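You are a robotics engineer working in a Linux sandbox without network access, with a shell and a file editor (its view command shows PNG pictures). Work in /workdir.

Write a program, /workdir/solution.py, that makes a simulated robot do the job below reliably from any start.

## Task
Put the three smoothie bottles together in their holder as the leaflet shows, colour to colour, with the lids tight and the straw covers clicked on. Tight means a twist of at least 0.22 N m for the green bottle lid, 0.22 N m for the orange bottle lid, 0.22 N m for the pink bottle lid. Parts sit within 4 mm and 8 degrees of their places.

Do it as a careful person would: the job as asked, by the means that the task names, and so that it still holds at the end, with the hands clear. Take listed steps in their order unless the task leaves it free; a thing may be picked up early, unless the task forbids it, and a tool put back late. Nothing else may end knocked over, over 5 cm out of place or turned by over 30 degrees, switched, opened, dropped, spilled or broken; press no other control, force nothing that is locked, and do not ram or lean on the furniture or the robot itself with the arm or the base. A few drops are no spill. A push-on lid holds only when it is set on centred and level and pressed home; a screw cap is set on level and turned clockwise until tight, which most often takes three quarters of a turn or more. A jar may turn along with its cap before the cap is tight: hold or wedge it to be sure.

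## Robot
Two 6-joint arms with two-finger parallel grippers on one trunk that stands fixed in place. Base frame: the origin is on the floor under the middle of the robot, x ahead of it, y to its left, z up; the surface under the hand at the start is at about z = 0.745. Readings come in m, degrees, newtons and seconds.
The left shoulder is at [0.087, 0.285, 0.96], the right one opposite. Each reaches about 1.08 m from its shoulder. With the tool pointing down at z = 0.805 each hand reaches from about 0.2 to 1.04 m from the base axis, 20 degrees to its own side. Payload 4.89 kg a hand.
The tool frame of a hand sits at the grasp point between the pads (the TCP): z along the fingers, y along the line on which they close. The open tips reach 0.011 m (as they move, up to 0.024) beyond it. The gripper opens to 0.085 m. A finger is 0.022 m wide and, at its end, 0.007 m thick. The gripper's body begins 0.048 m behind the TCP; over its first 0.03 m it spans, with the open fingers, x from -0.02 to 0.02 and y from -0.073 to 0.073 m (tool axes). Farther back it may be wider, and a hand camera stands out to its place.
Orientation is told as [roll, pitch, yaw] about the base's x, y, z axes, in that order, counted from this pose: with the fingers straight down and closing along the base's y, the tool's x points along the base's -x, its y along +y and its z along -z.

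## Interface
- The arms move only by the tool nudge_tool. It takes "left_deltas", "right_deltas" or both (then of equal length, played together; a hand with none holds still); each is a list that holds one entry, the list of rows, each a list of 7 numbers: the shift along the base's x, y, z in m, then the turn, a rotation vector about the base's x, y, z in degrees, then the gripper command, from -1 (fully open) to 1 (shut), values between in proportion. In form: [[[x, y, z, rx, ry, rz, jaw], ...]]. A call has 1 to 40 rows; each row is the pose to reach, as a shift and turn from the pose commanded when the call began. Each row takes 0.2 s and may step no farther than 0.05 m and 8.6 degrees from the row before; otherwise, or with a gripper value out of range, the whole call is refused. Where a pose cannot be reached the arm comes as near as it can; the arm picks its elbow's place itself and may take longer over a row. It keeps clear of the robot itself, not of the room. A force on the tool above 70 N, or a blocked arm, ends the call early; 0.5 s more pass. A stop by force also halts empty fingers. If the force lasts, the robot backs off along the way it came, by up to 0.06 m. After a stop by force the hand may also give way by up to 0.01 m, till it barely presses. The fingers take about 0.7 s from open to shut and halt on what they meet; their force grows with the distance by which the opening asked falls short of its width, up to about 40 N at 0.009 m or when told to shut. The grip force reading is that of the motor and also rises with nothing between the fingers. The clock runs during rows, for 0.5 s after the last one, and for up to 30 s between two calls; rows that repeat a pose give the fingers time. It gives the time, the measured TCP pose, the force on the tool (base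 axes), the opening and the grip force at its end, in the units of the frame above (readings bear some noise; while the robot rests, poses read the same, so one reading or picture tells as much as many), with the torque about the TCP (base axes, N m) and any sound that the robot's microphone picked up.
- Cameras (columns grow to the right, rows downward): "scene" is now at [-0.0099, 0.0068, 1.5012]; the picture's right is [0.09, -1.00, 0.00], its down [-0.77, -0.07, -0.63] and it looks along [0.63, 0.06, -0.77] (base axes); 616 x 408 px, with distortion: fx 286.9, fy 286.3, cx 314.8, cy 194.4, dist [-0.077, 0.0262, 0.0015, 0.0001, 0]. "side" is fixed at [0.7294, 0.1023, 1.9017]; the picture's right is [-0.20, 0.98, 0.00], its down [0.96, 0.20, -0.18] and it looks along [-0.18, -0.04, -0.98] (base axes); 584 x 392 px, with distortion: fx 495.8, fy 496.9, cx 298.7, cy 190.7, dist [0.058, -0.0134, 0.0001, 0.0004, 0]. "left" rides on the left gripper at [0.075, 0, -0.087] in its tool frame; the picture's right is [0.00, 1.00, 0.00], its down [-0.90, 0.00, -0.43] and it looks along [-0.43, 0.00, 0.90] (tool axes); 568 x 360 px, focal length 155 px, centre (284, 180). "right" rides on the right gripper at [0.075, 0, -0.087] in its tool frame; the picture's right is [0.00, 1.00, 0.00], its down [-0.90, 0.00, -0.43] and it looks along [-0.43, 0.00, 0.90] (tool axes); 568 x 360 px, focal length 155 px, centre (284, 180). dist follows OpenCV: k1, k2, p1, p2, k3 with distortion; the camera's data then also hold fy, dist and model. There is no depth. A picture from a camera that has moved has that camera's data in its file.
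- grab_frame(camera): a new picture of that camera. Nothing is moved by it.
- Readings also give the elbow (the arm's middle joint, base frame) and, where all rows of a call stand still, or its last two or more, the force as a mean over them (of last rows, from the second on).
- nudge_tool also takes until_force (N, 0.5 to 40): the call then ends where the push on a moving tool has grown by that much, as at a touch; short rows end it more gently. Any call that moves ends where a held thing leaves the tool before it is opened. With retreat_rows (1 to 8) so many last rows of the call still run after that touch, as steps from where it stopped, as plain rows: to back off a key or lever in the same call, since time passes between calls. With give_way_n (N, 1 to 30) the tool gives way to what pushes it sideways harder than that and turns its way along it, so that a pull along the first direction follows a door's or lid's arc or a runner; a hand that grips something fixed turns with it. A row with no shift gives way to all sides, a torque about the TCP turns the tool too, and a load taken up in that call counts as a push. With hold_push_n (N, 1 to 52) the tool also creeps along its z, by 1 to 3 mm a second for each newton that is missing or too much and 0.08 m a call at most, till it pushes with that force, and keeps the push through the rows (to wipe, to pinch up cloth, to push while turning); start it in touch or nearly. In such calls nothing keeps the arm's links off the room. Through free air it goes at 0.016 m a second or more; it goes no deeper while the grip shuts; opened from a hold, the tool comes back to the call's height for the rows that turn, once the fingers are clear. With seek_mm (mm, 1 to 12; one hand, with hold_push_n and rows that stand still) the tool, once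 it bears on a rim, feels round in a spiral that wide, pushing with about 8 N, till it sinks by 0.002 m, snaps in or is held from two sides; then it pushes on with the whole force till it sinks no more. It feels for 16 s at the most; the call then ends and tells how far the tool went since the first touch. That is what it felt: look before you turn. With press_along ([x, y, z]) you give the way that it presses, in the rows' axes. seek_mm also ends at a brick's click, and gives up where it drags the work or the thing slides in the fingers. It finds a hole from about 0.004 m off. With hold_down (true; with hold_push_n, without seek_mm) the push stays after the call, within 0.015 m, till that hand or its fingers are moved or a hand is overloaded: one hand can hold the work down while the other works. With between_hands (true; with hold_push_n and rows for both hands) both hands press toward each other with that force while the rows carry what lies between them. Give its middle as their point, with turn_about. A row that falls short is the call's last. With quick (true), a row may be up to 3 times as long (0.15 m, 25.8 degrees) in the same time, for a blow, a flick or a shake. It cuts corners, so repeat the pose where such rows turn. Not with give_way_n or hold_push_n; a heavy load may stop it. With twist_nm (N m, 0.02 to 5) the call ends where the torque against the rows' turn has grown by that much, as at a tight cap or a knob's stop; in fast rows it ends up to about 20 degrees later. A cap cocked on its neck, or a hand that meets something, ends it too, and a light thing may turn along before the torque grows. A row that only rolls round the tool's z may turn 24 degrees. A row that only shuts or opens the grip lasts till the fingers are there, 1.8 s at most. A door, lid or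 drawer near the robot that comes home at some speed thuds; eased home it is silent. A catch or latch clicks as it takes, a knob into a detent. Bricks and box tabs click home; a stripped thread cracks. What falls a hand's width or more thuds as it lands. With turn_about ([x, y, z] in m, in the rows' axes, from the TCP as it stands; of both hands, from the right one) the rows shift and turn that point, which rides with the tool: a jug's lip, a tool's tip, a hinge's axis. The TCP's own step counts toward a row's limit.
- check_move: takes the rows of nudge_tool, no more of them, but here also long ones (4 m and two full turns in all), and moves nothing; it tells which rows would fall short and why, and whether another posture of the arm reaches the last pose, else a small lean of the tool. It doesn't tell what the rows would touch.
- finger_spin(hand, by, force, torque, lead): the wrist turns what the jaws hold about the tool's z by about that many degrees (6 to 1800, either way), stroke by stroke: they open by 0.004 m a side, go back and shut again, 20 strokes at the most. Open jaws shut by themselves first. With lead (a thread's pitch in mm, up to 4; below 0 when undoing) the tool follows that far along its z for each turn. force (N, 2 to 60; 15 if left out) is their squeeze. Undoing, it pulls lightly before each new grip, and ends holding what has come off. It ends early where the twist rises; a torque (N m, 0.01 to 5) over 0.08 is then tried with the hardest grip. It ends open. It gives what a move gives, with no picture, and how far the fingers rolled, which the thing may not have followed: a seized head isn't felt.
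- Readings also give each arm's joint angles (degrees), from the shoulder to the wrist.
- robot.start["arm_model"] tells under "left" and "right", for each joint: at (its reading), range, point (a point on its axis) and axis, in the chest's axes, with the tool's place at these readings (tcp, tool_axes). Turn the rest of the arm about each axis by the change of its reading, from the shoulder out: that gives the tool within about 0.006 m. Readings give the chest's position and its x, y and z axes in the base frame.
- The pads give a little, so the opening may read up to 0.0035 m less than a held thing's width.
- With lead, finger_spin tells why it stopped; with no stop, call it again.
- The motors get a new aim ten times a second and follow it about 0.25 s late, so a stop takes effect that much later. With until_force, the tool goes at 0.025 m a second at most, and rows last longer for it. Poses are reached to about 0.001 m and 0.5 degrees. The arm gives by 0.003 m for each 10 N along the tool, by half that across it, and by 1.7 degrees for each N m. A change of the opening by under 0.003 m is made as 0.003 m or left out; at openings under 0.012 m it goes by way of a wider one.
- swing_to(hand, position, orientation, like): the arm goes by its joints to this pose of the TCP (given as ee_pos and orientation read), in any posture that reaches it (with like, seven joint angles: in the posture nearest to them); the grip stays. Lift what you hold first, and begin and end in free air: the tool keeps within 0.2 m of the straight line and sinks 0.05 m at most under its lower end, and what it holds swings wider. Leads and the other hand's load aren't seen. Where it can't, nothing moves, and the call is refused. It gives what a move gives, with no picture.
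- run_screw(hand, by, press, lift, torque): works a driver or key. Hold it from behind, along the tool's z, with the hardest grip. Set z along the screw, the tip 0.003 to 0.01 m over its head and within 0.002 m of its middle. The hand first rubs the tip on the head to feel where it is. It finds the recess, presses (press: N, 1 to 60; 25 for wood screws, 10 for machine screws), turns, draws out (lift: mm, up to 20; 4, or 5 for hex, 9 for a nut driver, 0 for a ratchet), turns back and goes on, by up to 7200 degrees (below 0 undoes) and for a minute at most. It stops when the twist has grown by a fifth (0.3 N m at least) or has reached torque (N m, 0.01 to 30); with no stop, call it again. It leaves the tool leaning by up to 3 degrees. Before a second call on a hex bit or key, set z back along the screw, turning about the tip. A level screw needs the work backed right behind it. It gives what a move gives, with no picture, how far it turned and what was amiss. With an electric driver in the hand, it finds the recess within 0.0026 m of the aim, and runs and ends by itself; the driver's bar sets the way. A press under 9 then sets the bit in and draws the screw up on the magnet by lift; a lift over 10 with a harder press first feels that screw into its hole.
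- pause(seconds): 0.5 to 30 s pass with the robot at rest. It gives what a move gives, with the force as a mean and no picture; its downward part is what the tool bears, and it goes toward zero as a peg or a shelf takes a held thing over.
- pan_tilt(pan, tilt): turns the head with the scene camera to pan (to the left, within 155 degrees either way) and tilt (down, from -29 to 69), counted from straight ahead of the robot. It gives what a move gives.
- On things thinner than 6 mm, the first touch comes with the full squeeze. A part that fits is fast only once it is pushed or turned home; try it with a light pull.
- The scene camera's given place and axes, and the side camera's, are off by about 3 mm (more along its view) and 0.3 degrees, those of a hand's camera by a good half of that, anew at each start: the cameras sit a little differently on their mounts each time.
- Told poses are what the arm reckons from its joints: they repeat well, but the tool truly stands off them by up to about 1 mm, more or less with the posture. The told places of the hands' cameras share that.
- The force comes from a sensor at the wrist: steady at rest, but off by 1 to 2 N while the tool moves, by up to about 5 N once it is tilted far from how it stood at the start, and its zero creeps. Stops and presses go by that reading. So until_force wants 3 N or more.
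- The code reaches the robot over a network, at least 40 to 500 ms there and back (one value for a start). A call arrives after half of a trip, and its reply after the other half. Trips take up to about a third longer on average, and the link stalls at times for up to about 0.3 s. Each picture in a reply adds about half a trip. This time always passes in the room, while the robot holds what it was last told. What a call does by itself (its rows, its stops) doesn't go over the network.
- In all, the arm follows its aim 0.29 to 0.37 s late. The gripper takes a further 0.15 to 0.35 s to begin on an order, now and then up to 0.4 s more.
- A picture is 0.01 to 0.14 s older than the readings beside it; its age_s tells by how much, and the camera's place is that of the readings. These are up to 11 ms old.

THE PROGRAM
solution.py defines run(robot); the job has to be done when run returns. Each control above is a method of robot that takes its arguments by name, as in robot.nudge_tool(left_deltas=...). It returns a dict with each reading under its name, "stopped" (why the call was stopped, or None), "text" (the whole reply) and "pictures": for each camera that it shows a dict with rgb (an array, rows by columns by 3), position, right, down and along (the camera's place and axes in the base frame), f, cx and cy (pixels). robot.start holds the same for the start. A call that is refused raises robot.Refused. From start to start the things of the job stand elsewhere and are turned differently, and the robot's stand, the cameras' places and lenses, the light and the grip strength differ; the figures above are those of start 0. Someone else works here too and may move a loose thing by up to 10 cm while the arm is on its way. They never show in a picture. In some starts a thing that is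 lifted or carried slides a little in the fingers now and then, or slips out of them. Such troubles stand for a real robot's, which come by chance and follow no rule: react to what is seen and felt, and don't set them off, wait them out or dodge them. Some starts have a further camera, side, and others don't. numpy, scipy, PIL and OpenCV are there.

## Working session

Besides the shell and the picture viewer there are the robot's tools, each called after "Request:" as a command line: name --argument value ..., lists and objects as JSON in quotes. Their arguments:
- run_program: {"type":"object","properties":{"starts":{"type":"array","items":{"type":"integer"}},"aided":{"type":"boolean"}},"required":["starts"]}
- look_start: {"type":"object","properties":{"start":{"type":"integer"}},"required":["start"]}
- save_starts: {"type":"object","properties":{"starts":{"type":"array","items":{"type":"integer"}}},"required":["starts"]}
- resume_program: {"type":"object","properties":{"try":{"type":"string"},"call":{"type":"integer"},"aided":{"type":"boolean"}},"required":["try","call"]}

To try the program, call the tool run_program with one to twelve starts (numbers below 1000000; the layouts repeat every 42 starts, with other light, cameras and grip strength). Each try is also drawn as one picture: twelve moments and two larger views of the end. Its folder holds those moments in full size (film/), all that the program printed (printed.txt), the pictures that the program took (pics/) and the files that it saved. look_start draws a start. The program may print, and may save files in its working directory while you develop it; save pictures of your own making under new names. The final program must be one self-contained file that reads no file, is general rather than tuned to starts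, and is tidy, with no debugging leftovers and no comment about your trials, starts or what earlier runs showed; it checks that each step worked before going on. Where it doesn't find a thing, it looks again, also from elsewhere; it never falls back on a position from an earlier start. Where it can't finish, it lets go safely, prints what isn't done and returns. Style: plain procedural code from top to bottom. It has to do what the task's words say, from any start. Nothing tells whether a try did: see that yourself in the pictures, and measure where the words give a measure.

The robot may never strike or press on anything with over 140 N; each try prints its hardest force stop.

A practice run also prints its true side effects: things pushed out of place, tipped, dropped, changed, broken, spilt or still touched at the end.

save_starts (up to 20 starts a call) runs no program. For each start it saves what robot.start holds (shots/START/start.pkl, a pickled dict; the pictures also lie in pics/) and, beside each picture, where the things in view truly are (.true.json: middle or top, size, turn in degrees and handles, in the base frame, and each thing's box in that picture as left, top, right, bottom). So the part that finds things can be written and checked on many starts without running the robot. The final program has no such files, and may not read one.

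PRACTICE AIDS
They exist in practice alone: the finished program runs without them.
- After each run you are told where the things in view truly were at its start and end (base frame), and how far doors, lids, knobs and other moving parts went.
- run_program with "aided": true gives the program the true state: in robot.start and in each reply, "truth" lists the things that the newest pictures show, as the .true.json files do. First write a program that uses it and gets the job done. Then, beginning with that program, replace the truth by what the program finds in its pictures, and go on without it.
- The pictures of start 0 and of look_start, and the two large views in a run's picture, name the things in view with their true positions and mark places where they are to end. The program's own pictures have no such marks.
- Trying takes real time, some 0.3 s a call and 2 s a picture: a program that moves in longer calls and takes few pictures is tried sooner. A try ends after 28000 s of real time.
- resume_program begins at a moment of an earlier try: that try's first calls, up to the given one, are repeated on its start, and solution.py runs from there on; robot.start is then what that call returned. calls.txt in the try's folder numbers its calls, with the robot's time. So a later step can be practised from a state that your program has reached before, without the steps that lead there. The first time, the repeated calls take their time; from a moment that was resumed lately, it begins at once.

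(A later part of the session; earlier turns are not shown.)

Request:
run_program --starts '[174,175,176,177,178,179,180,181,182,183,184,185]' --aided false

```text
start 174: the program ran to its end; ended at 1354 s after 695 calls; force stops 0; side effects: none; picture: runs/030_start174/film.png
truly, at the start (base frame, m): green smoothie bottle middle [0.691, 0.082, 0.819], turned 6.0 degrees; strainer insert middle [0.427, 0.313, 0.765], turned -166.0 degrees; steel straw middle [0.706, 0.025, 0.841], turned -90.0 degrees; orange smoothie bottle middle [0.525, 0.345, 0.819], turned 169.0 degrees; strainer insert middle [0.423, 0.206, 0.76], turned -163.0 degrees; steel straw middle [0.706, -0.03, 0.841], turned -90.0 degrees; pink smoothie bottle middle [0.711, 0.261, 0.819], turned 99.0 degrees; strainer insert middle [0.596, 0.338, 0.772], turned 167.0 degrees; steel straw middle [0.706, -0.085, 0.841], turned -90.0 degrees; green bottle lid middle [0.572, -0.452, 0.763], turned -8.0 degrees; green straw cover middle [0.591, -0.322, 0.77], turned -2.0 degrees; orange bottle lid middle [0.436, -0.079, 0.772], turned -131.0 degrees; orange straw cover middle [0.715, -0.163, 0.77], turned -14.0 degrees; pink bottle lid middle [0.779, -0.36, 0.771], turned 176.0 degrees; pink straw cover middle [0.755, -0.262, 0.77], turned -103.0 degrees; bottle holder middle [0.561, -0.03, 0.784], turned -90.0 degrees
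truly, at the end (base frame, m): green smoothie bottle middle [0.569, 0.055, 0.824], turned -97.0 degrees; strainer insert middle [0.563, -0.115, 0.879], turned 67.0 degrees; steel straw middle [0.57, 0.055, 0.85], turned 148.0 degrees; orange smoothie bottle middle [0.566, -0.03, 0.824], turned 174.0 degrees; strainer insert middle [0.57, 0.055, 0.879], turned -43.0 degrees; steel straw middle [0.566, -0.029, 0.85], turned 147.0 degrees; pink smoothie bottle middle [0.562, -0.115, 0.824], turned -7.0 degrees; strainer insert middle [0.566, -0.03, 0.879], turned -68.0 degrees; steel straw middle [0.564, -0.115, 0.85], turned 146.0 degrees; green bottle lid middle [0.569, 0.055, 0.893], turned -104.0 degrees; green straw cover middle [0.569, 0.055, 0.921], turned 42.0 degrees; orange bottle lid middle [0.566, -0.03, 0.893], turned -11.0 degrees; orange straw cover middle [0.566, -0.03, 0.921], turned 164.0 degrees; pink bottle lid middle [0.562, -0.115, 0.893], turned -148.0 degrees; pink straw cover middle [0.562, -0.115, 0.921], turned 159.0 degrees
Setback at 251 s: the bottle has slid in the fingers.

start 175: the program ran to its end; ended at 1454 s after 747 calls; force stops 0; side effects: none; picture: runs/030_start175/film.png
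truly, at the start (base frame, m): green smoothie bottle middle [0.694, -0.12, 0.819], turned 86.0 degrees; strainer insert middle [0.553, 0.428, 0.764], turned -7.0 degrees; steel straw middle [0.706, 0.075, 0.841], turned -90.0 degrees; orange smoothie bottle middle [0.853, 0.374, 0.772], turned 102.0 degrees; strainer insert middle [0.725, 0.253, 0.772], turned -27.0 degrees; steel straw middle [0.706, 0.02, 0.841], turned -90.0 degrees; pink smoothie bottle middle [0.616, 0.258, 0.819], turned 141.0 degrees; strainer insert middle [0.487, 0.34, 0.772], turned 83.0 degrees; steel straw middle [0.706, -0.035, 0.841], turned -90.0 degrees; green bottle lid middle [0.472, -0.303, 0.775], turned 142.0 degrees; green straw cover middle [0.586, -0.389, 0.758], turned 90.0 degrees; orange bottle lid middle [0.424, -0.152, 0.769], turned -92.0 degrees; orange straw cover middle [0.651, -0.046, 0.77], turned 48.0 degrees; pink bottle lid middle [0.611, -0.215, 0.775], turned -90.0 degrees; pink straw cover middle [0.752, -0.235, 0.77], turned -31.0 degrees; bottle holder middle [0.561, 0.02, 0.784], turned -90.0 degrees
truly, at the end (base frame, m): green smoothie bottle middle [0.565, 0.107, 0.824], turned 85.0 degrees; strainer insert middle [0.563, -0.062, 0.879], turned -121.0 degrees; steel straw middle [0.565, 0.108, 0.85], turned 44.0 degrees; orange smoothie bottle middle [0.564, 0.023, 0.824], turned -94.0 degrees; strainer insert middle [0.565, 0.107, 0.879], turned -152.0 degrees; steel straw middle [0.564, 0.023, 0.85], turned 29.0 degrees; pink smoothie bottle middle [0.563, -0.062, 0.824], turned 175.0 degrees; strainer insert middle [0.565, 0.022, 0.879], turned -156.0 degrees; steel straw middle [0.563, -0.063, 0.85], turned 30.0 degrees; green bottle lid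 middle [0.565, 0.107, 0.893], turned -177.0 degrees; green straw cover middle [0.565, 0.107, 0.921], turned 129.0 degrees; orange bottle lid middle [0.564, 0.023, 0.893], turned -10.0 degrees; orange straw cover middle [0.564, 0.023, 0.921], turned -172.0 degrees; pink bottle lid middle [0.563, -0.062, 0.893], turned 173.0 degrees; pink straw cover middle [0.563, -0.062, 0.921], turned 15.0 degrees
Setback at 1112 s: the cover has slid in the fingers.
Setback at 1391 s: the cover has slid in the fingers.

start 176: the program ran to its end; ended at 1427 s after 763 calls; force stops 0; side effects: none; picture: runs/030_start176/film.png
truly, at the start (base frame, m): green smoothie bottle middle [0.557, 0.121, 0.819], turned -95.0 degrees; strainer insert middle [0.486, 0.447, 0.772], turned -155.0 degrees; steel straw middle [0.606, 0.125, 0.841], turned -90.0 degrees; orange smoothie bottle middle [0.591, 0.32, 0.819], turned 30.0 degrees; strainer insert middle [0.686, 0.374, 0.764], turned -92.0 degrees; steel straw middle [0.606, 0.07, 0.841], turned -90.0 degrees; pink smoothie bottle middle [0.552, 0.522, 0.772], turned 178.0 degrees; strainer insert middle [0.36, 0.429, 0.772], turned -167.0 degrees; steel straw middle [0.606, 0.015, 0.841], turned -90.0 degrees; green bottle lid middle [0.41, -0.32, 0.772], turned 2.0 degrees; green straw cover middle [0.586, -0.332, 0.758], turned -80.0 degrees; orange bottle lid middle [0.356, -0.077, 0.775], turned 114.0 degrees; orange straw cover middle [0.641, 0.025, 0.77], turned 173.0 degrees; pink bottle lid middle [0.511, -0.165, 0.775], turned -90.0 degrees; pink straw cover middle [0.656, -0.225, 0.77], turned -57.0 degrees; bottle holder middle [0.461, 0.07, 0.784], turned -90.0 degrees
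truly, at the end (base frame, m): green smoothie bottle middle [0.463, 0.157, 0.824], turned -5.0 degrees; strainer insert middle [0.46, -0.013, 0.879], turned -40.0 degrees; steel straw middle [0.464, 0.157, 0.85], turned 29.0 degrees; orange smoothie bottle middle [0.462, 0.072, 0.824], turned 85.0 degrees; strainer insert middle [0.462, 0.072, 0.879], turned 161.0 degrees; steel straw middle [0.462, 0.071, 0.85], turned 29.0 degrees; pink smoothie bottle middle [0.461, -0.013, 0.824], turned -95.0 degrees; strainer insert middle [0.463, 0.156, 0.879], turned -54.0 degrees; steel straw middle [0.46, -0.014, 0.85], turned 29.0 degrees; green bottle lid middle [0.463, 0.157, 0.893], turned -170.0 degrees; green straw cover middle [0.463, 0.157, 0.921], turned 63.0 degrees; orange bottle lid middle [0.462, 0.072, 0.893], turned -175.0 degrees; orange straw cover middle [0.462, 0.072, 0.921], turned -118.0 degrees; pink bottle lid middle [0.461, -0.013, 0.893], turned -25.0 degrees; pink straw cover middle [0.461, -0.013, 0.921], turned 134.0 degrees
Setback at 1175 s: the cover has slid in the fingers.
Setback at 1219 s: the cover has slid in the fingers.
Setback at 1265 s: the cover has slid in the fingers.

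start 177: the program ran to its end; ended at 1459 s after 699 calls; force stops 0; side effects: none; picture: runs/030_start177/film.png
truly, at the start (base frame, m): green smoothie bottle middle [0.554, 0.088, 0.819], turned -116.0 degrees; strainer insert middle [0.579, 0.429, 0.76], turned -5.0 degrees; steel straw middle [0.606, 0.075, 0.841], turned -90.0 degrees; orange smoothie bottle middle [0.583, 0.255, 0.819], turned 123.0 degrees; strainer insert middle [0.329, 0.383, 0.765], turned -67.0 degrees; steel straw middle [0.606, 0.02, 0.841], turned -90.0 degrees; pink smoothie bottle middle [0.437, 0.487, 0.772], turned -176.0 degrees; strainer insert middle [0.695, 0.329, 0.764], turned -126.0 degrees; steel straw middle [0.606, -0.035, 0.841], turned -90.0 degrees; green bottle lid middle [0.409, -0.331, 0.775], turned 41.0 degrees; green straw cover middle [0.539, -0.335, 0.771], turned -105.0 degrees; orange bottle lid middle [0.325, -0.005, 0.769], turned 98.0 degrees; orange straw cover middle [0.643, -0.134, 0.771], turned 0.0 degrees; pink bottle lid middle [0.33, -0.159, 0.77], turned -65.0 degrees; pink straw cover middle [0.646, -0.246, 0.771], turned 160.0 degrees; bottle holder middle [0.461, 0.02, 0.784], turned -90.0 degrees
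truly, at the end (base frame, m): green smoothie bottle middle [0.468, 0.108, 0.824], turned 173.0 degrees; strainer insert middle [0.46, -0.062, 0.879], turned 120.0 degrees; steel straw middle [0.468, 0.108, 0.85], turned 146.0 degrees; orange smoothie bottle middle [0.464, 0.023, 0.824], turned 173.0 degrees; strainer insert middle [0.469, 0.108, 0.879], turned 83.0 degrees; steel straw middle [0.463, 0.023, 0.85], turned 40.0 degrees; pink smoothie bottle middle [0.46, -0.062, 0.824], turned -6.0 degrees; strainer insert middle [0.464, 0.024, 0.879], turned -91.0 degrees; steel straw middle [0.46, -0.063, 0.85], turned 144.0 degrees; green bottle lid middle [0.468, 0.108, 0.893], turned -32.0 degrees; green straw cover middle [0.468, 0.108, 0.921], turned 162.0 degrees; orange bottle lid middle [0.464, 0.023, 0.893], turned -73.0 degrees; orange straw cover middle [0.464, 0.023, 0.921], turned 5.0 degrees; pink bottle lid middle [0.46, -0.062, 0.893], turned -171.0 degrees; pink straw cover middle [0.46, -0.062, 0.921], turned -156.0 degrees
Setback at 530 s: the strainer has moved.
Setback at 543 s: the strainer is not where it was.

start 178: the program ran to its end; ended at 1391 s after 632 calls; force stops 0; side effects: none; picture: runs/030_start178/film.png
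truly, at the start (base frame, m): green smoothie bottle middle [0.584, 0.155, 0.819], turned -68.0 degrees; strainer insert middle [0.364, 0.245, 0.772], turned -113.0 degrees; steel straw middle [0.556, 0.075, 0.841], turned -90.0 degrees; orange smoothie bottle middle [0.38, 0.39, 0.819], turned -49.0 degrees; strainer insert middle [0.56, 0.269, 0.772], turned -118.0 degrees; steel straw middle [0.556, 0.02, 0.841], turned -90.0 degrees; pink smoothie bottle middle [0.477, 0.367, 0.819], turned 74.0 degrees; strainer insert middle [0.302, 0.266, 0.772], turned 1.0 degrees; steel straw middle [0.556, -0.035, 0.841], turned -90.0 degrees; green bottle lid middle [0.421, -0.374, 0.771], turned 69.0 degrees; green straw cover middle [0.59, -0.293, 0.77], turned 111.0 degrees; orange bottle lid middle [0.285, -0.167, 0.772], turned 92.0 degrees; orange straw cover middle [0.49, -0.045, 0.77], turned -125.0 degrees; pink bottle lid middle [0.426, -0.214, 0.775], turned 89.0 degrees; pink straw cover middle [0.61, -0.235, 0.77], turned 123.0 degrees; bottle leaflet middle [0.756, 0.023, 0.878], turned -86.0 degrees
truly, at the end (base frame, m): green smoothie bottle middle [0.417, 0.105, 0.824], turned 83.0 degrees; strainer insert middle [0.417, 0.105, 0.879], turned 0.0 degrees; steel straw middle [0.417, 0.105, 0.85], turned 28.0 degrees; orange smoothie bottle middle [0.414, 0.02, 0.824], turned -7.0 degrees; strainer insert middle [0.411, -0.065, 0.879], turned 2.0 degrees; steel straw middle [0.414, 0.021, 0.85], turned 27.0 degrees; pink smoothie bottle middle [0.411, -0.065, 0.824], turned -7.0 degrees; strainer insert middle [0.414, 0.02, 0.879], turned 115.0 degrees; steel straw middle [0.411, -0.065, 0.85], turned 146.0 degrees; green bottle lid middle [0.417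, 0.105, 0.893], turned 171.0 degrees; green straw cover middle [0.417, 0.105, 0.921], turned 137.0 degrees; orange bottle lid middle [0.414, 0.02, 0.893], turned -103.0 degrees; orange straw cover middle [0.414, 0.02, 0.921], turned 149.0 degrees; pink bottle lid middle [0.411, -0.065, 0.893], turned 153.0 degrees; pink straw cover middle [0.411, -0.065, 0.921], turned 150.0 degrees; green towel middle [0.711, -0.518, 0.766], its own corners [[0.751, -0.607, 0.746], [0.676, -0.605, 0.749], [0.621, -0.576, 0.748], [0.749, -0.442, 0.747]], 21% lying open

start 179: the program ran to its end; ended at 1899 s after 876 calls; force stops 0; side effects: none; picture: runs/030_start179/film.png
truly, at the start (base frame, m): green smoothie bottle middle [0.577, 0.083, 0.819], turned 153.0 degrees; strainer insert middle [0.498, 0.201, 0.772], turned -30.0 degrees; steel straw middle [0.606, 0.025, 0.841], turned -90.0 degrees; orange smoothie bottle middle [0.481, 0.329, 0.819], turned -114.0 degrees; strainer insert middle [0.325, 0.208, 0.76], turned -53.0 degrees; steel straw middle [0.606, -0.03, 0.841], turned -90.0 degrees; pink smoothie bottle middle [0.619, 0.19, 0.819], turned 143.0 degrees; strainer insert middle [0.358, 0.341, 0.772], turned 109.0 degrees; steel straw middle [0.606, -0.085, 0.841], turned -90.0 degrees; green bottle lid middle [0.457, -0.452, 0.763], turned -13.0 degrees; green straw cover middle [0.551, -0.367, 0.771], turned 109.0 degrees; orange bottle lid middle [0.326, -0.301, 0.77], turned 155.0 degrees; orange straw cover middle [0.53, -0.084, 0.771], turned 82.0 degrees; pink bottle lid middle [0.352, -0.099, 0.775], turned -79.0 degrees; pink straw cover middle [0.662, -0.27, 0.77], turned 121.0 degrees; bottle holder middle [0.461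, -0.03, 0.784], turned -90.0 degrees
truly, at the end (base frame, m): green smoothie bottle middle [0.44, 0.054, 0.824], turned -101.0 degrees; strainer insert middle [0.441, 0.054, 0.879], turned 83.0 degrees; steel straw middle [0.509, 0.01, 0.795], turned -35.0 degrees; orange smoothie bottle middle [0.431, -0.031, 0.824], turned -96.0 degrees; strainer insert middle [0.431, -0.031, 0.879], turned 58.0 degrees; steel straw middle [0.431, -0.03, 0.85], turned 147.0 degrees; pink smoothie bottle middle [0.423, -0.115, 0.824], turned 82.0 degrees; strainer insert middle [0.423, -0.116, 0.879], turned -126.0 degrees; steel straw middle [0.424, -0.115, 0.85], turned 144.0 degrees; green bottle lid middle [0.44, 0.054, 0.893], turned -103.0 degrees; green straw cover middle [0.551, -0.367, 0.771], turned 109.0 degrees; orange bottle lid middle [0.431, -0.031, 0.893], turned 73.0 degrees; orange straw cover middle [0.431, -0.031, 0.921], turned -156.0 degrees; pink bottle lid middle [0.423, -0.115, 0.893], turned -8.0 degrees; pink straw cover middle [0.423, -0.115, 0.921], turned 16.0 degrees
Setback at 715 s: the left arm was stopped on its way.
Setback at 802 s: the straw has moved.
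Setback at 824 s: the straw has moved.
Setback at 853 s: the straw has moved.
Setback at 886 s: the fingers did not get the straw.
Setback at 1117 s: there is no room to take the straw.
Setback at 1171 s: there is no room to take the straw.
Setback at 1224 s: there is no room to take the straw.
Setback at 1277 s: there is no room to take the straw.
Setback at 1330 s: there is no room to take the straw.
Setback at 1384 s: there is no room to take the straw.
Setback at 1435 s: there is no room to take the straw.
Setback at 1489 s: there is no room to take the straw.
Setback at 1541 s: there is no room to take the straw.
Setback at 1594 s: there is no room to take the straw.
Setback at 1802 s: the right arm was stopped on its way.
Not done: the straw at the green pocket.
Not done: the cover at the green pocket.

start 180: the program ran to its end; ended at 1644 s after 811 calls; force stops 0; side effects: none; picture: runs/030_start180/film.png
truly, at the start (base frame, m): green smoothie bottle middle [0.676, 0.171, 0.819], turned -58.0 degrees; strainer insert middle [0.372, 0.25, 0.76], turned -32.0 degrees; steel straw middle [0.656, 0.075, 0.841], turned -90.0 degrees; orange smoothie bottle middle [0.449, 0.265, 0.819], turned 3.0 degrees; strainer insert middle [0.646, 0.332, 0.772], turned 86.0 degrees; steel straw middle [0.656, 0.02, 0.841], turned -90.0 degrees; pink smoothie bottle middle [0.715, 0.501, 0.772], turned -8.0 degrees; strainer insert middle [0.466, 0.356, 0.772], turned -23.0 degrees; steel straw middle [0.656, -0.035, 0.841], turned -90.0 degrees; green bottle lid middle [0.541, -0.34, 0.775], turned 137.0 degrees; green straw cover middle [0.625, -0.338, 0.77], turned -178.0 degrees; orange bottle lid middle [0.378, -0.271, 0.77],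 turned 15.0 degrees; orange straw cover middle [0.423, -0.136, 0.77], turned -18.0 degrees; pink bottle lid middle [0.587, -0.196, 0.775], turned 63.0 degrees; pink straw cover middle [0.717, -0.291, 0.77], turned 54.0 degrees; bottle leaflet middle [0.855, -0.005, 0.878], turned -97.0 degrees
truly, at the end (base frame, m): green smoothie bottle middle [0.516, 0.106, 0.824], turned 84.0 degrees; strainer insert middle [0.517, 0.105, 0.879], turned 90.0 degrees; steel straw middle [0.516, 0.106, 0.85], turned 28.0 degrees; orange smoothie bottle middle [0.514, 0.02, 0.824], turned -4.0 degrees; strainer insert middle [0.512, -0.064, 0.879], turned -152.0 degrees; steel straw middle [0.514, 0.019, 0.85], turned 29.0 degrees; pink smoothie bottle middle [0.512, -0.064, 0.824], turned -5.0 degrees; strainer insert middle [0.514, 0.02, 0.879], turned 100.0 degrees; steel straw middle [0.512, -0.064, 0.85], turned 148.0 degrees; green bottle lid middle [0.516, 0.106, 0.893], turned 178.0 degrees; green straw cover middle [0.516, 0.106, 0.921], turned 150.0 degrees; orange bottle lid middle [0.514, 0.02, 0.893], turned 78.0 degrees; orange straw cover middle [0.514, 0.02, 0.921], turned 44.0 degrees; pink bottle lid middle [0.512, -0.064, 0.893], turned 119.0 degrees; pink straw cover middle [0.512, -0.064, 0.921], turned 166.0 degrees
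Setback at 270 s: the bottle has slid in the fingers.
Setback at 320 s: the left arm was stopped on its way.
Setback at 1101 s: the left hand was stopped while it rose.
Setback at 1399 s: the right arm was stopped on its way.

start 181: the program ran to its end; ended at 1546 s after 809 calls; force stops 0; side effects: none; picture: runs/030_start181/film.png
truly, at the start (base frame, m): green smoothie bottle middle [0.523, -0.117, 0.819], turned 161.0 degrees; strainer insert middle [0.755, 0.224, 0.772], turned -30.0 degrees; steel straw middle [0.756, 0.025, 0.841], turned -90.0 degrees; orange smoothie bottle middle [0.627, 0.229, 0.819], turned 107.0 degrees; strainer insert middle [0.833, 0.264, 0.765], turned -16.0 degrees; steel straw middle [0.756, -0.03, 0.841], turned -90.0 degrees; pink smoothie bottle middle [0.656, 0.38, 0.807], turned 1.0 degrees; strainer insert middle [0.627, 0.306, 0.772], turned -150.0 degrees; steel straw middle [0.756, -0.085, 0.841], turned -90.0 degrees; green bottle lid middle [0.725, -0.404, 0.775], turned -44.0 degrees; green straw cover middle [0.701, -0.317, 0.771], turned -180.0 degrees; orange bottle lid middle [0.478, -0.276, 0.77], turned -36.0 degrees; orange straw cover middle [0.706, -0.021, 0.771], turned -62.0 degrees; pink bottle lid middle [0.661, -0.265, 0.775], turned -90.0 degrees; pink straw cover middle [0.81, -0.322, 0.77], turned 152.0 degrees; bottle holder middle [0.611, -0.03, 0.784], turned -90.0 degrees
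truly, at the end (base frame, m): green smoothie bottle middle [0.614, 0.056, 0.824], turned -96.0 degrees; strainer insert middle [0.615, 0.056, 0.879], turned 90.0 degrees; steel straw middle [0.614, 0.056, 0.85], turned 28.0 degrees; orange smoothie bottle middle [0.612, -0.029, 0.824], turned 175.0 degrees; strainer insert middle [0.611, -0.029, 0.879], turned 107.0 degrees; steel straw middle [0.612, -0.03, 0.85], turned 150.0 degrees; pink smoothie bottle middle [0.61, -0.114, 0.824], turned -5.0 degrees; strainer insert middle [0.61, -0.115, 0.879], turned -37.0 degrees; steel straw middle [0.61, -0.115, 0.85], turned 148.0 degrees; green bottle lid middle [0.614, 0.056, 0.893], turned -118.0 degrees; green straw cover middle [0.614, 0.056, 0.921], turned 157.0 degrees; orange bottle lid middle [0.612, -0.029, 0.893], turned -134.0 degrees; orange straw cover middle [0.612, -0.029, 0.921], turned -172.0 degrees; pink bottle lid middle [0.61, -0.114, 0.893], turned -28.0 degrees; pink straw cover middle [0.61, -0.114, 0.921], turned 165.0 degrees
Setback at 389 s: a strainer is not to be found.
Setback at 452 s: a strainer is not to be found.
Setback at 1113 s: the cover has slid in the fingers.
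Setback at 1338 s: the cover has slid in the fingers.
Setback at 1377 s: the cover has slid in the fingers.

start 182: the program ran to its end; ended at 1760 s after 797 calls; force stops 0; side effects: none; picture: runs/030_start182/film.png
truly, at the start (base frame, m): green smoothie bottle middle [0.621, 0.11, 0.819], turned -168.0 degrees; strainer insert middle [0.651, 0.318, 0.772], turned -98.0 degrees; steel straw middle [0.656, 0.025, 0.841], turned -90.0 degrees; orange smoothie bottle middle [0.432, 0.218, 0.819], turned 2.0 degrees; strainer insert middle [0.564, 0.275, 0.772], turned 177.0 degrees; steel straw middle [0.656, -0.03, 0.841], turned -90.0 degrees; pink smoothie bottle middle [0.816, 0.329, 0.772], turned 105.0 degrees; strainer insert middle [0.403, 0.329, 0.772], turned 47.0 degrees; steel straw middle [0.656, -0.085, 0.841], turned -90.0 degrees; green bottle lid middle [0.537, -0.429, 0.77], turned 15.0 degrees; green straw cover middle [0.632, -0.355, 0.77], turned 127.0 degrees; orange bottle lid middle [0.372, -0.245, 0.769], turned -59.0 degrees; orange straw cover middle [0.704, -0.141, 0.77], turned -130.0 degrees; pink bottle lid middle [0.566, -0.248, 0.775], turned 11.0 degrees; pink straw cover middle [0.753, -0.303, 0.758], turned -160.0 degrees; bottle holder middle [0.511, -0.03, 0.784], turned -90.0 degrees
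truly, at the end (base frame, m): green smoothie bottle middle [0.517, 0.057, 0.824], turned -6.0 degrees; strainer insert middle [0.511, -0.113, 0.879], turned 16.0 degrees; steel straw middle [0.517, 0.057, 0.85], turned 28.0 degrees; orange smoothie bottle middle [0.514, -0.028, 0.824], turned 86.0 degrees; strainer insert middle [0.517, 0.057, 0.879], turned -63.0 degrees; steel straw middle [0.513, -0.028, 0.85], turned 147.0 degrees; pink smoothie bottle middle [0.511, -0.113, 0.824], turned -5.0 degrees; strainer insert middle [0.514, -0.028, 0.879], turned 165.0 degrees; steel straw middle [0.51, -0.116, 0.85], turned -94.0 degrees; green bottle lid middle [0.517, 0.057, 0.893], turned 114.0 degrees; green straw cover middle [0.517, 0.057, 0.921], turned -93.0 degrees; orange bottle lid middle [0.514, -0.028, 0.893], turned 36.0 degrees; orange straw cover middle [0.514, -0.028, 0.921], turned -150.0 degrees; pink bottle lid middle [0.511, -0.113, 0.893], turned 79.0 degrees; pink straw cover middle [0.511, -0.113, 0.921], turned 33.0 degrees
Setback at 1041 s: the right arm was stopped on its way.
Setback at 1527 s: the seat for the cover is not to be seen.
Setback at 1584 s: the cover has slid in the fingers.

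start 183: the program ran to its end; ended at 1300 s after 640 calls; force stops 0; side effects: none; picture: runs/030_start183/film.png
truly, at the start (base frame, m): green smoothie bottle middle [0.602, 0.064, 0.819], turned 58.0 degrees; strainer insert middle [0.677, 0.289, 0.772], turned -15.0 degrees; steel straw middle [0.656, 0.075, 0.841], turned -90.0 degrees; orange smoothie bottle middle [0.553, 0.245, 0.819], turned -89.0 degrees; strainer insert middle [0.447, 0.427, 0.76], turned 18.0 degrees; steel straw middle [0.656, 0.02, 0.841], turned -90.0 degrees; pink smoothie bottle middle [0.564, 0.341, 0.819], turned 26.0 degrees; strainer insert middle [0.376, 0.348, 0.76], turned 37.0 degrees; steel straw middle [0.656, -0.035, 0.841], turned -90.0 degrees; green bottle lid middle [0.557, -0.344, 0.775], turned -148.0 degrees; green straw cover middle [0.404, -0.279, 0.77], turned 103.0 degrees; orange bottle lid middle [0.377, -0.193, 0.77], turned 85.0 degrees; orange straw cover middle [0.634, -0.086, 0.771], turned -76.0 degrees; pink bottle lid middle [0.398, -0.034, 0.775], turned 165.0 degrees; pink straw cover middle [0.683, -0.206, 0.771], turned 147.0 degrees; bottle holder middle [0.511, 0.02, 0.784], turned -90.0 degrees
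truly, at the end (base frame, m): green smoothie bottle middle [0.515, 0.106, 0.824], turned 84.0 degrees; strainer insert middle [0.516, 0.107, 0.879], turned 95.0 degrees; steel straw middle [0.516, 0.106, 0.85], turned 29.0 degrees; orange smoothie bottle middle [0.514, 0.021, 0.824], turned -95.0 degrees; strainer insert middle [0.513, -0.064, 0.879], turned 141.0 degrees; steel straw middle [0.514, 0.022, 0.85], turned 29.0 degrees; pink smoothie bottle middle [0.512, -0.064, 0.824], turned -6.0 degrees; strainer insert middle [0.513, 0.021, 0.879], turned 147.0 degrees; steel straw middle [0.512, -0.063, 0.85], turned 149.0 degrees; green bottle lid middle [0.515, 0.106, 0.893], turned -110.0 degrees; green straw cover middle [0.515, 0.106, 0.921], turned 154.0 degrees; orange bottle lid middle [0.514, 0.021, 0.893], turned -26.0 degrees; orange straw cover middle [0.514, 0.021, 0.921], turned -166.0 degrees; pink bottle lid middle [0.512, -0.064, 0.893], turned -113.0 degrees; pink straw cover middle [0.512, -0.064, 0.921], turned 6.0 degrees
Setback at 411 s: the lid is not where it was.

start 184: the program ran to its end; ended at 1385 s after 706 calls; force stops 0; side effects: none; picture: runs/030_start184/film.png
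truly, at the start (base frame, m): green smoothie bottle middle [0.562, 0.163, 0.819], turned -144.0 degrees; strainer insert middle [0.645, 0.376, 0.772], turned 4.0 degrees; steel straw middle [0.606, 0.075, 0.841], turned -90.0 degrees; orange smoothie bottle middle [0.556, 0.278, 0.819], turned -80.0 degrees; strainer insert middle [0.556, 0.424, 0.76], turned -112.0 degrees; steel straw middle [0.606, 0.02, 0.841], turned -90.0 degrees; pink smoothie bottle middle [0.437, 0.477, 0.772], turned -176.0 degrees; strainer insert middle [0.482, 0.301, 0.772], turned -110.0 degrees; steel straw middle [0.606, -0.035, 0.841], turned -90.0 degrees; green bottle lid middle [0.527, -0.334, 0.775], turned -3.0 degrees; green straw cover middle [0.599, -0.38, 0.763], turned -121.0 degrees; orange bottle lid middle [0.332, -0.11, 0.771], turned 120.0 degrees; orange straw cover middle [0.548, -0.13, 0.771], turned -74.0 degrees; pink bottle lid middle [0.442, -0.208, 0.775], turned 76.0 degrees; pink straw cover middle [0.651, -0.205, 0.77], turned 50.0 degrees; bottle holder middle [0.461, 0.02, 0.784], turned -90.0 degrees
truly, at the end (base frame, m): green smoothie bottle middle [0.465, 0.105, 0.824], turned -5.0 degrees; strainer insert middle [0.463, 0.02, 0.879], turned 125.0 degrees; steel straw middle [0.465, 0.105, 0.85], turned 28.0 degrees; orange smoothie bottle middle [0.463, 0.02, 0.824], turned -5.0 degrees; strainer insert middle [0.462, -0.066, 0.879], turned 5.0 degrees; steel straw middle [0.463, 0.019, 0.85], turned 29.0 degrees; pink smoothie bottle middle [0.462, -0.065, 0.824], turned 85.0 degrees; strainer insert middle [0.465, 0.104, 0.879], turned 115.0 degrees; steel straw middle [0.462, -0.066, 0.85], turned 148.0 degrees; green bottle lid middle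 [0.465, 0.105, 0.893], turned 36.0 degrees; green straw cover middle [0.465, 0.105, 0.921], turned 167.0 degrees; orange bottle lid middle [0.463, 0.02, 0.893], turned -146.0 degrees; orange straw cover middle [0.463, 0.02, 0.921], turned -127.0 degrees; pink bottle lid middle [0.462, -0.065, 0.893], turned 6.0 degrees; pink straw cover middle [0.462, -0.065, 0.921], turned 132.0 degrees
Setback at 214 s: the bottle has slipped.
Setback at 377 s: the strainer has moved.
Setback at 390 s: the strainer is not where it was.
Setback at 786 s: the lid has slid in the fingers.

start 185: the program ran to its end; ended at 1429 s after 725 calls; force stops 0; side effects: none; picture: runs/030_start185/film.png
truly, at the start (base frame, m): green smoothie bottle middle [0.513, 0.17, 0.819], turned 98.0 degrees; strainer insert middle [0.462, 0.398, 0.772], turned -142.0 degrees; steel straw middle [0.556, 0.075, 0.841], turned -90.0 degrees; orange smoothie bottle middle [0.405, 0.306, 0.819], turned 67.0 degrees; strainer insert middle [0.554, 0.277, 0.772], turned 13.0 degrees; steel straw middle [0.556, 0.02, 0.841], turned -90.0 degrees; pink smoothie bottle middle [0.716, 0.264, 0.772], turned -107.0 degrees; strainer insert middle [0.278, 0.361, 0.766], turned -33.0 degrees; steel straw middle [0.556, -0.035, 0.841], turned -90.0 degrees; green bottle lid middle [0.571, -0.352, 0.775], turned 73.0 degrees; green straw cover middle [0.4, -0.348, 0.77], turned 36.0 degrees; orange bottle lid middle [0.298, -0.111, 0.775], turned 98.0 degrees; orange straw cover middle [0.315, -0.033, 0.77], turned 12.0 degrees; pink bottle lid middle [0.461, -0.215, 0.775], turned -90.0 degrees; pink straw cover middle [0.65, -0.25, 0.759], turned -56.0 degrees; bottle holder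 middle [0.411, 0.02, 0.784], turned -90.0 degrees
truly, at the end (base frame, m): green smoothie bottle middle [0.416, 0.106, 0.824], turned -96.0 degrees; strainer insert middle [0.413, -0.064, 0.879], turned -15.0 degrees; steel straw middle [0.417, 0.105, 0.85], turned 149.0 degrees; orange smoothie bottle middle [0.414, 0.021, 0.824], turned 84.0 degrees; strainer insert middle [0.416, 0.106, 0.879], turned -117.0 degrees; steel straw middle [0.414, 0.022, 0.85], turned 28.0 degrees; pink smoothie bottle middle [0.412, -0.064, 0.824], turned 85.0 degrees; strainer insert middle [0.414, 0.021, 0.879], turned -172.0 degrees; steel straw middle [0.413, -0.064, 0.85], turned 149.0 degrees; green bottle lid middle [0.416, 0.106, 0.893], turned 29.0 degrees; green straw cover middle [0.416, 0.106, 0.921], turned -121.0 degrees; orange bottle lid middle [0.414, 0.021, 0.893], turned 163.0 degrees; orange straw cover middle [0.414, 0.021, 0.921], turned -177.0 degrees; pink bottle lid middle [0.412, -0.064, 0.893], turned -21.0 degrees; pink straw cover middle [0.412, -0.064, 0.921], turned 59.0 degrees; green towel middle [0.711, -0.518, 0.766], its own corners [[0.751, -0.607, 0.746], [0.676, -0.605, 0.749], [0.621, -0.576, 0.748], [0.749, -0.442, 0.747]], 21% lying open
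Setback at 217 s: the left arm was stopped on its way.
Setback at 584 s: the lid has slid in the fingers.
```

```bash
cd /workdir && cmp solution.py solution_029.py && echo same && python -m py_compile solution.py && wc -l solution.py && ls runs | tail -14
```

```text
same
1902 solution.py
029_start172
029_start173
030_start174
030_start175
030_start176
030_start177
030_start178
030_start179
030_start180
030_start181
030_start182
030_start183
030_start184
030_start185
```

View /workdir/runs/030_start179/film.png

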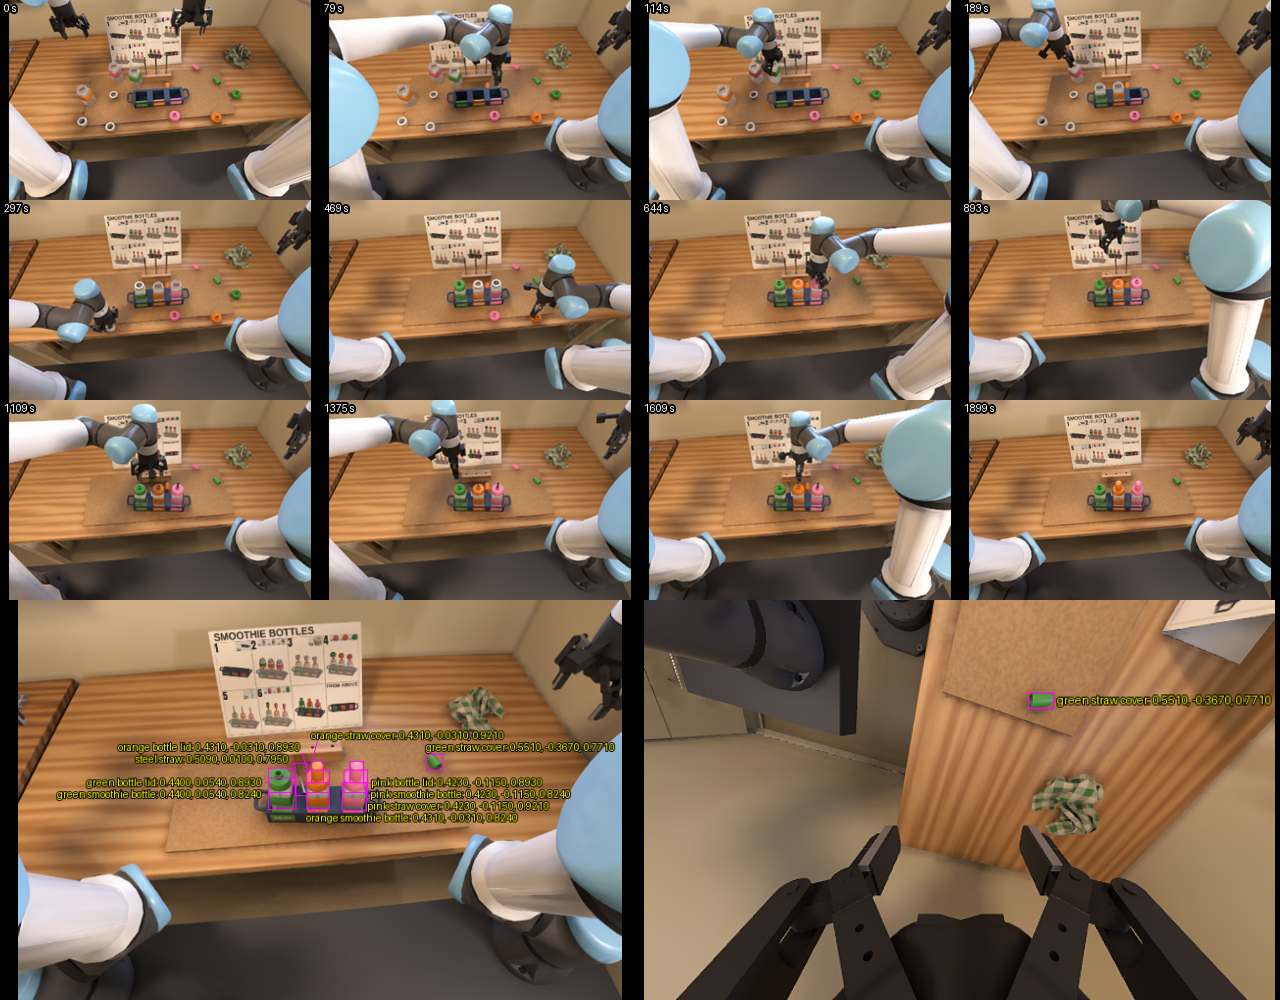

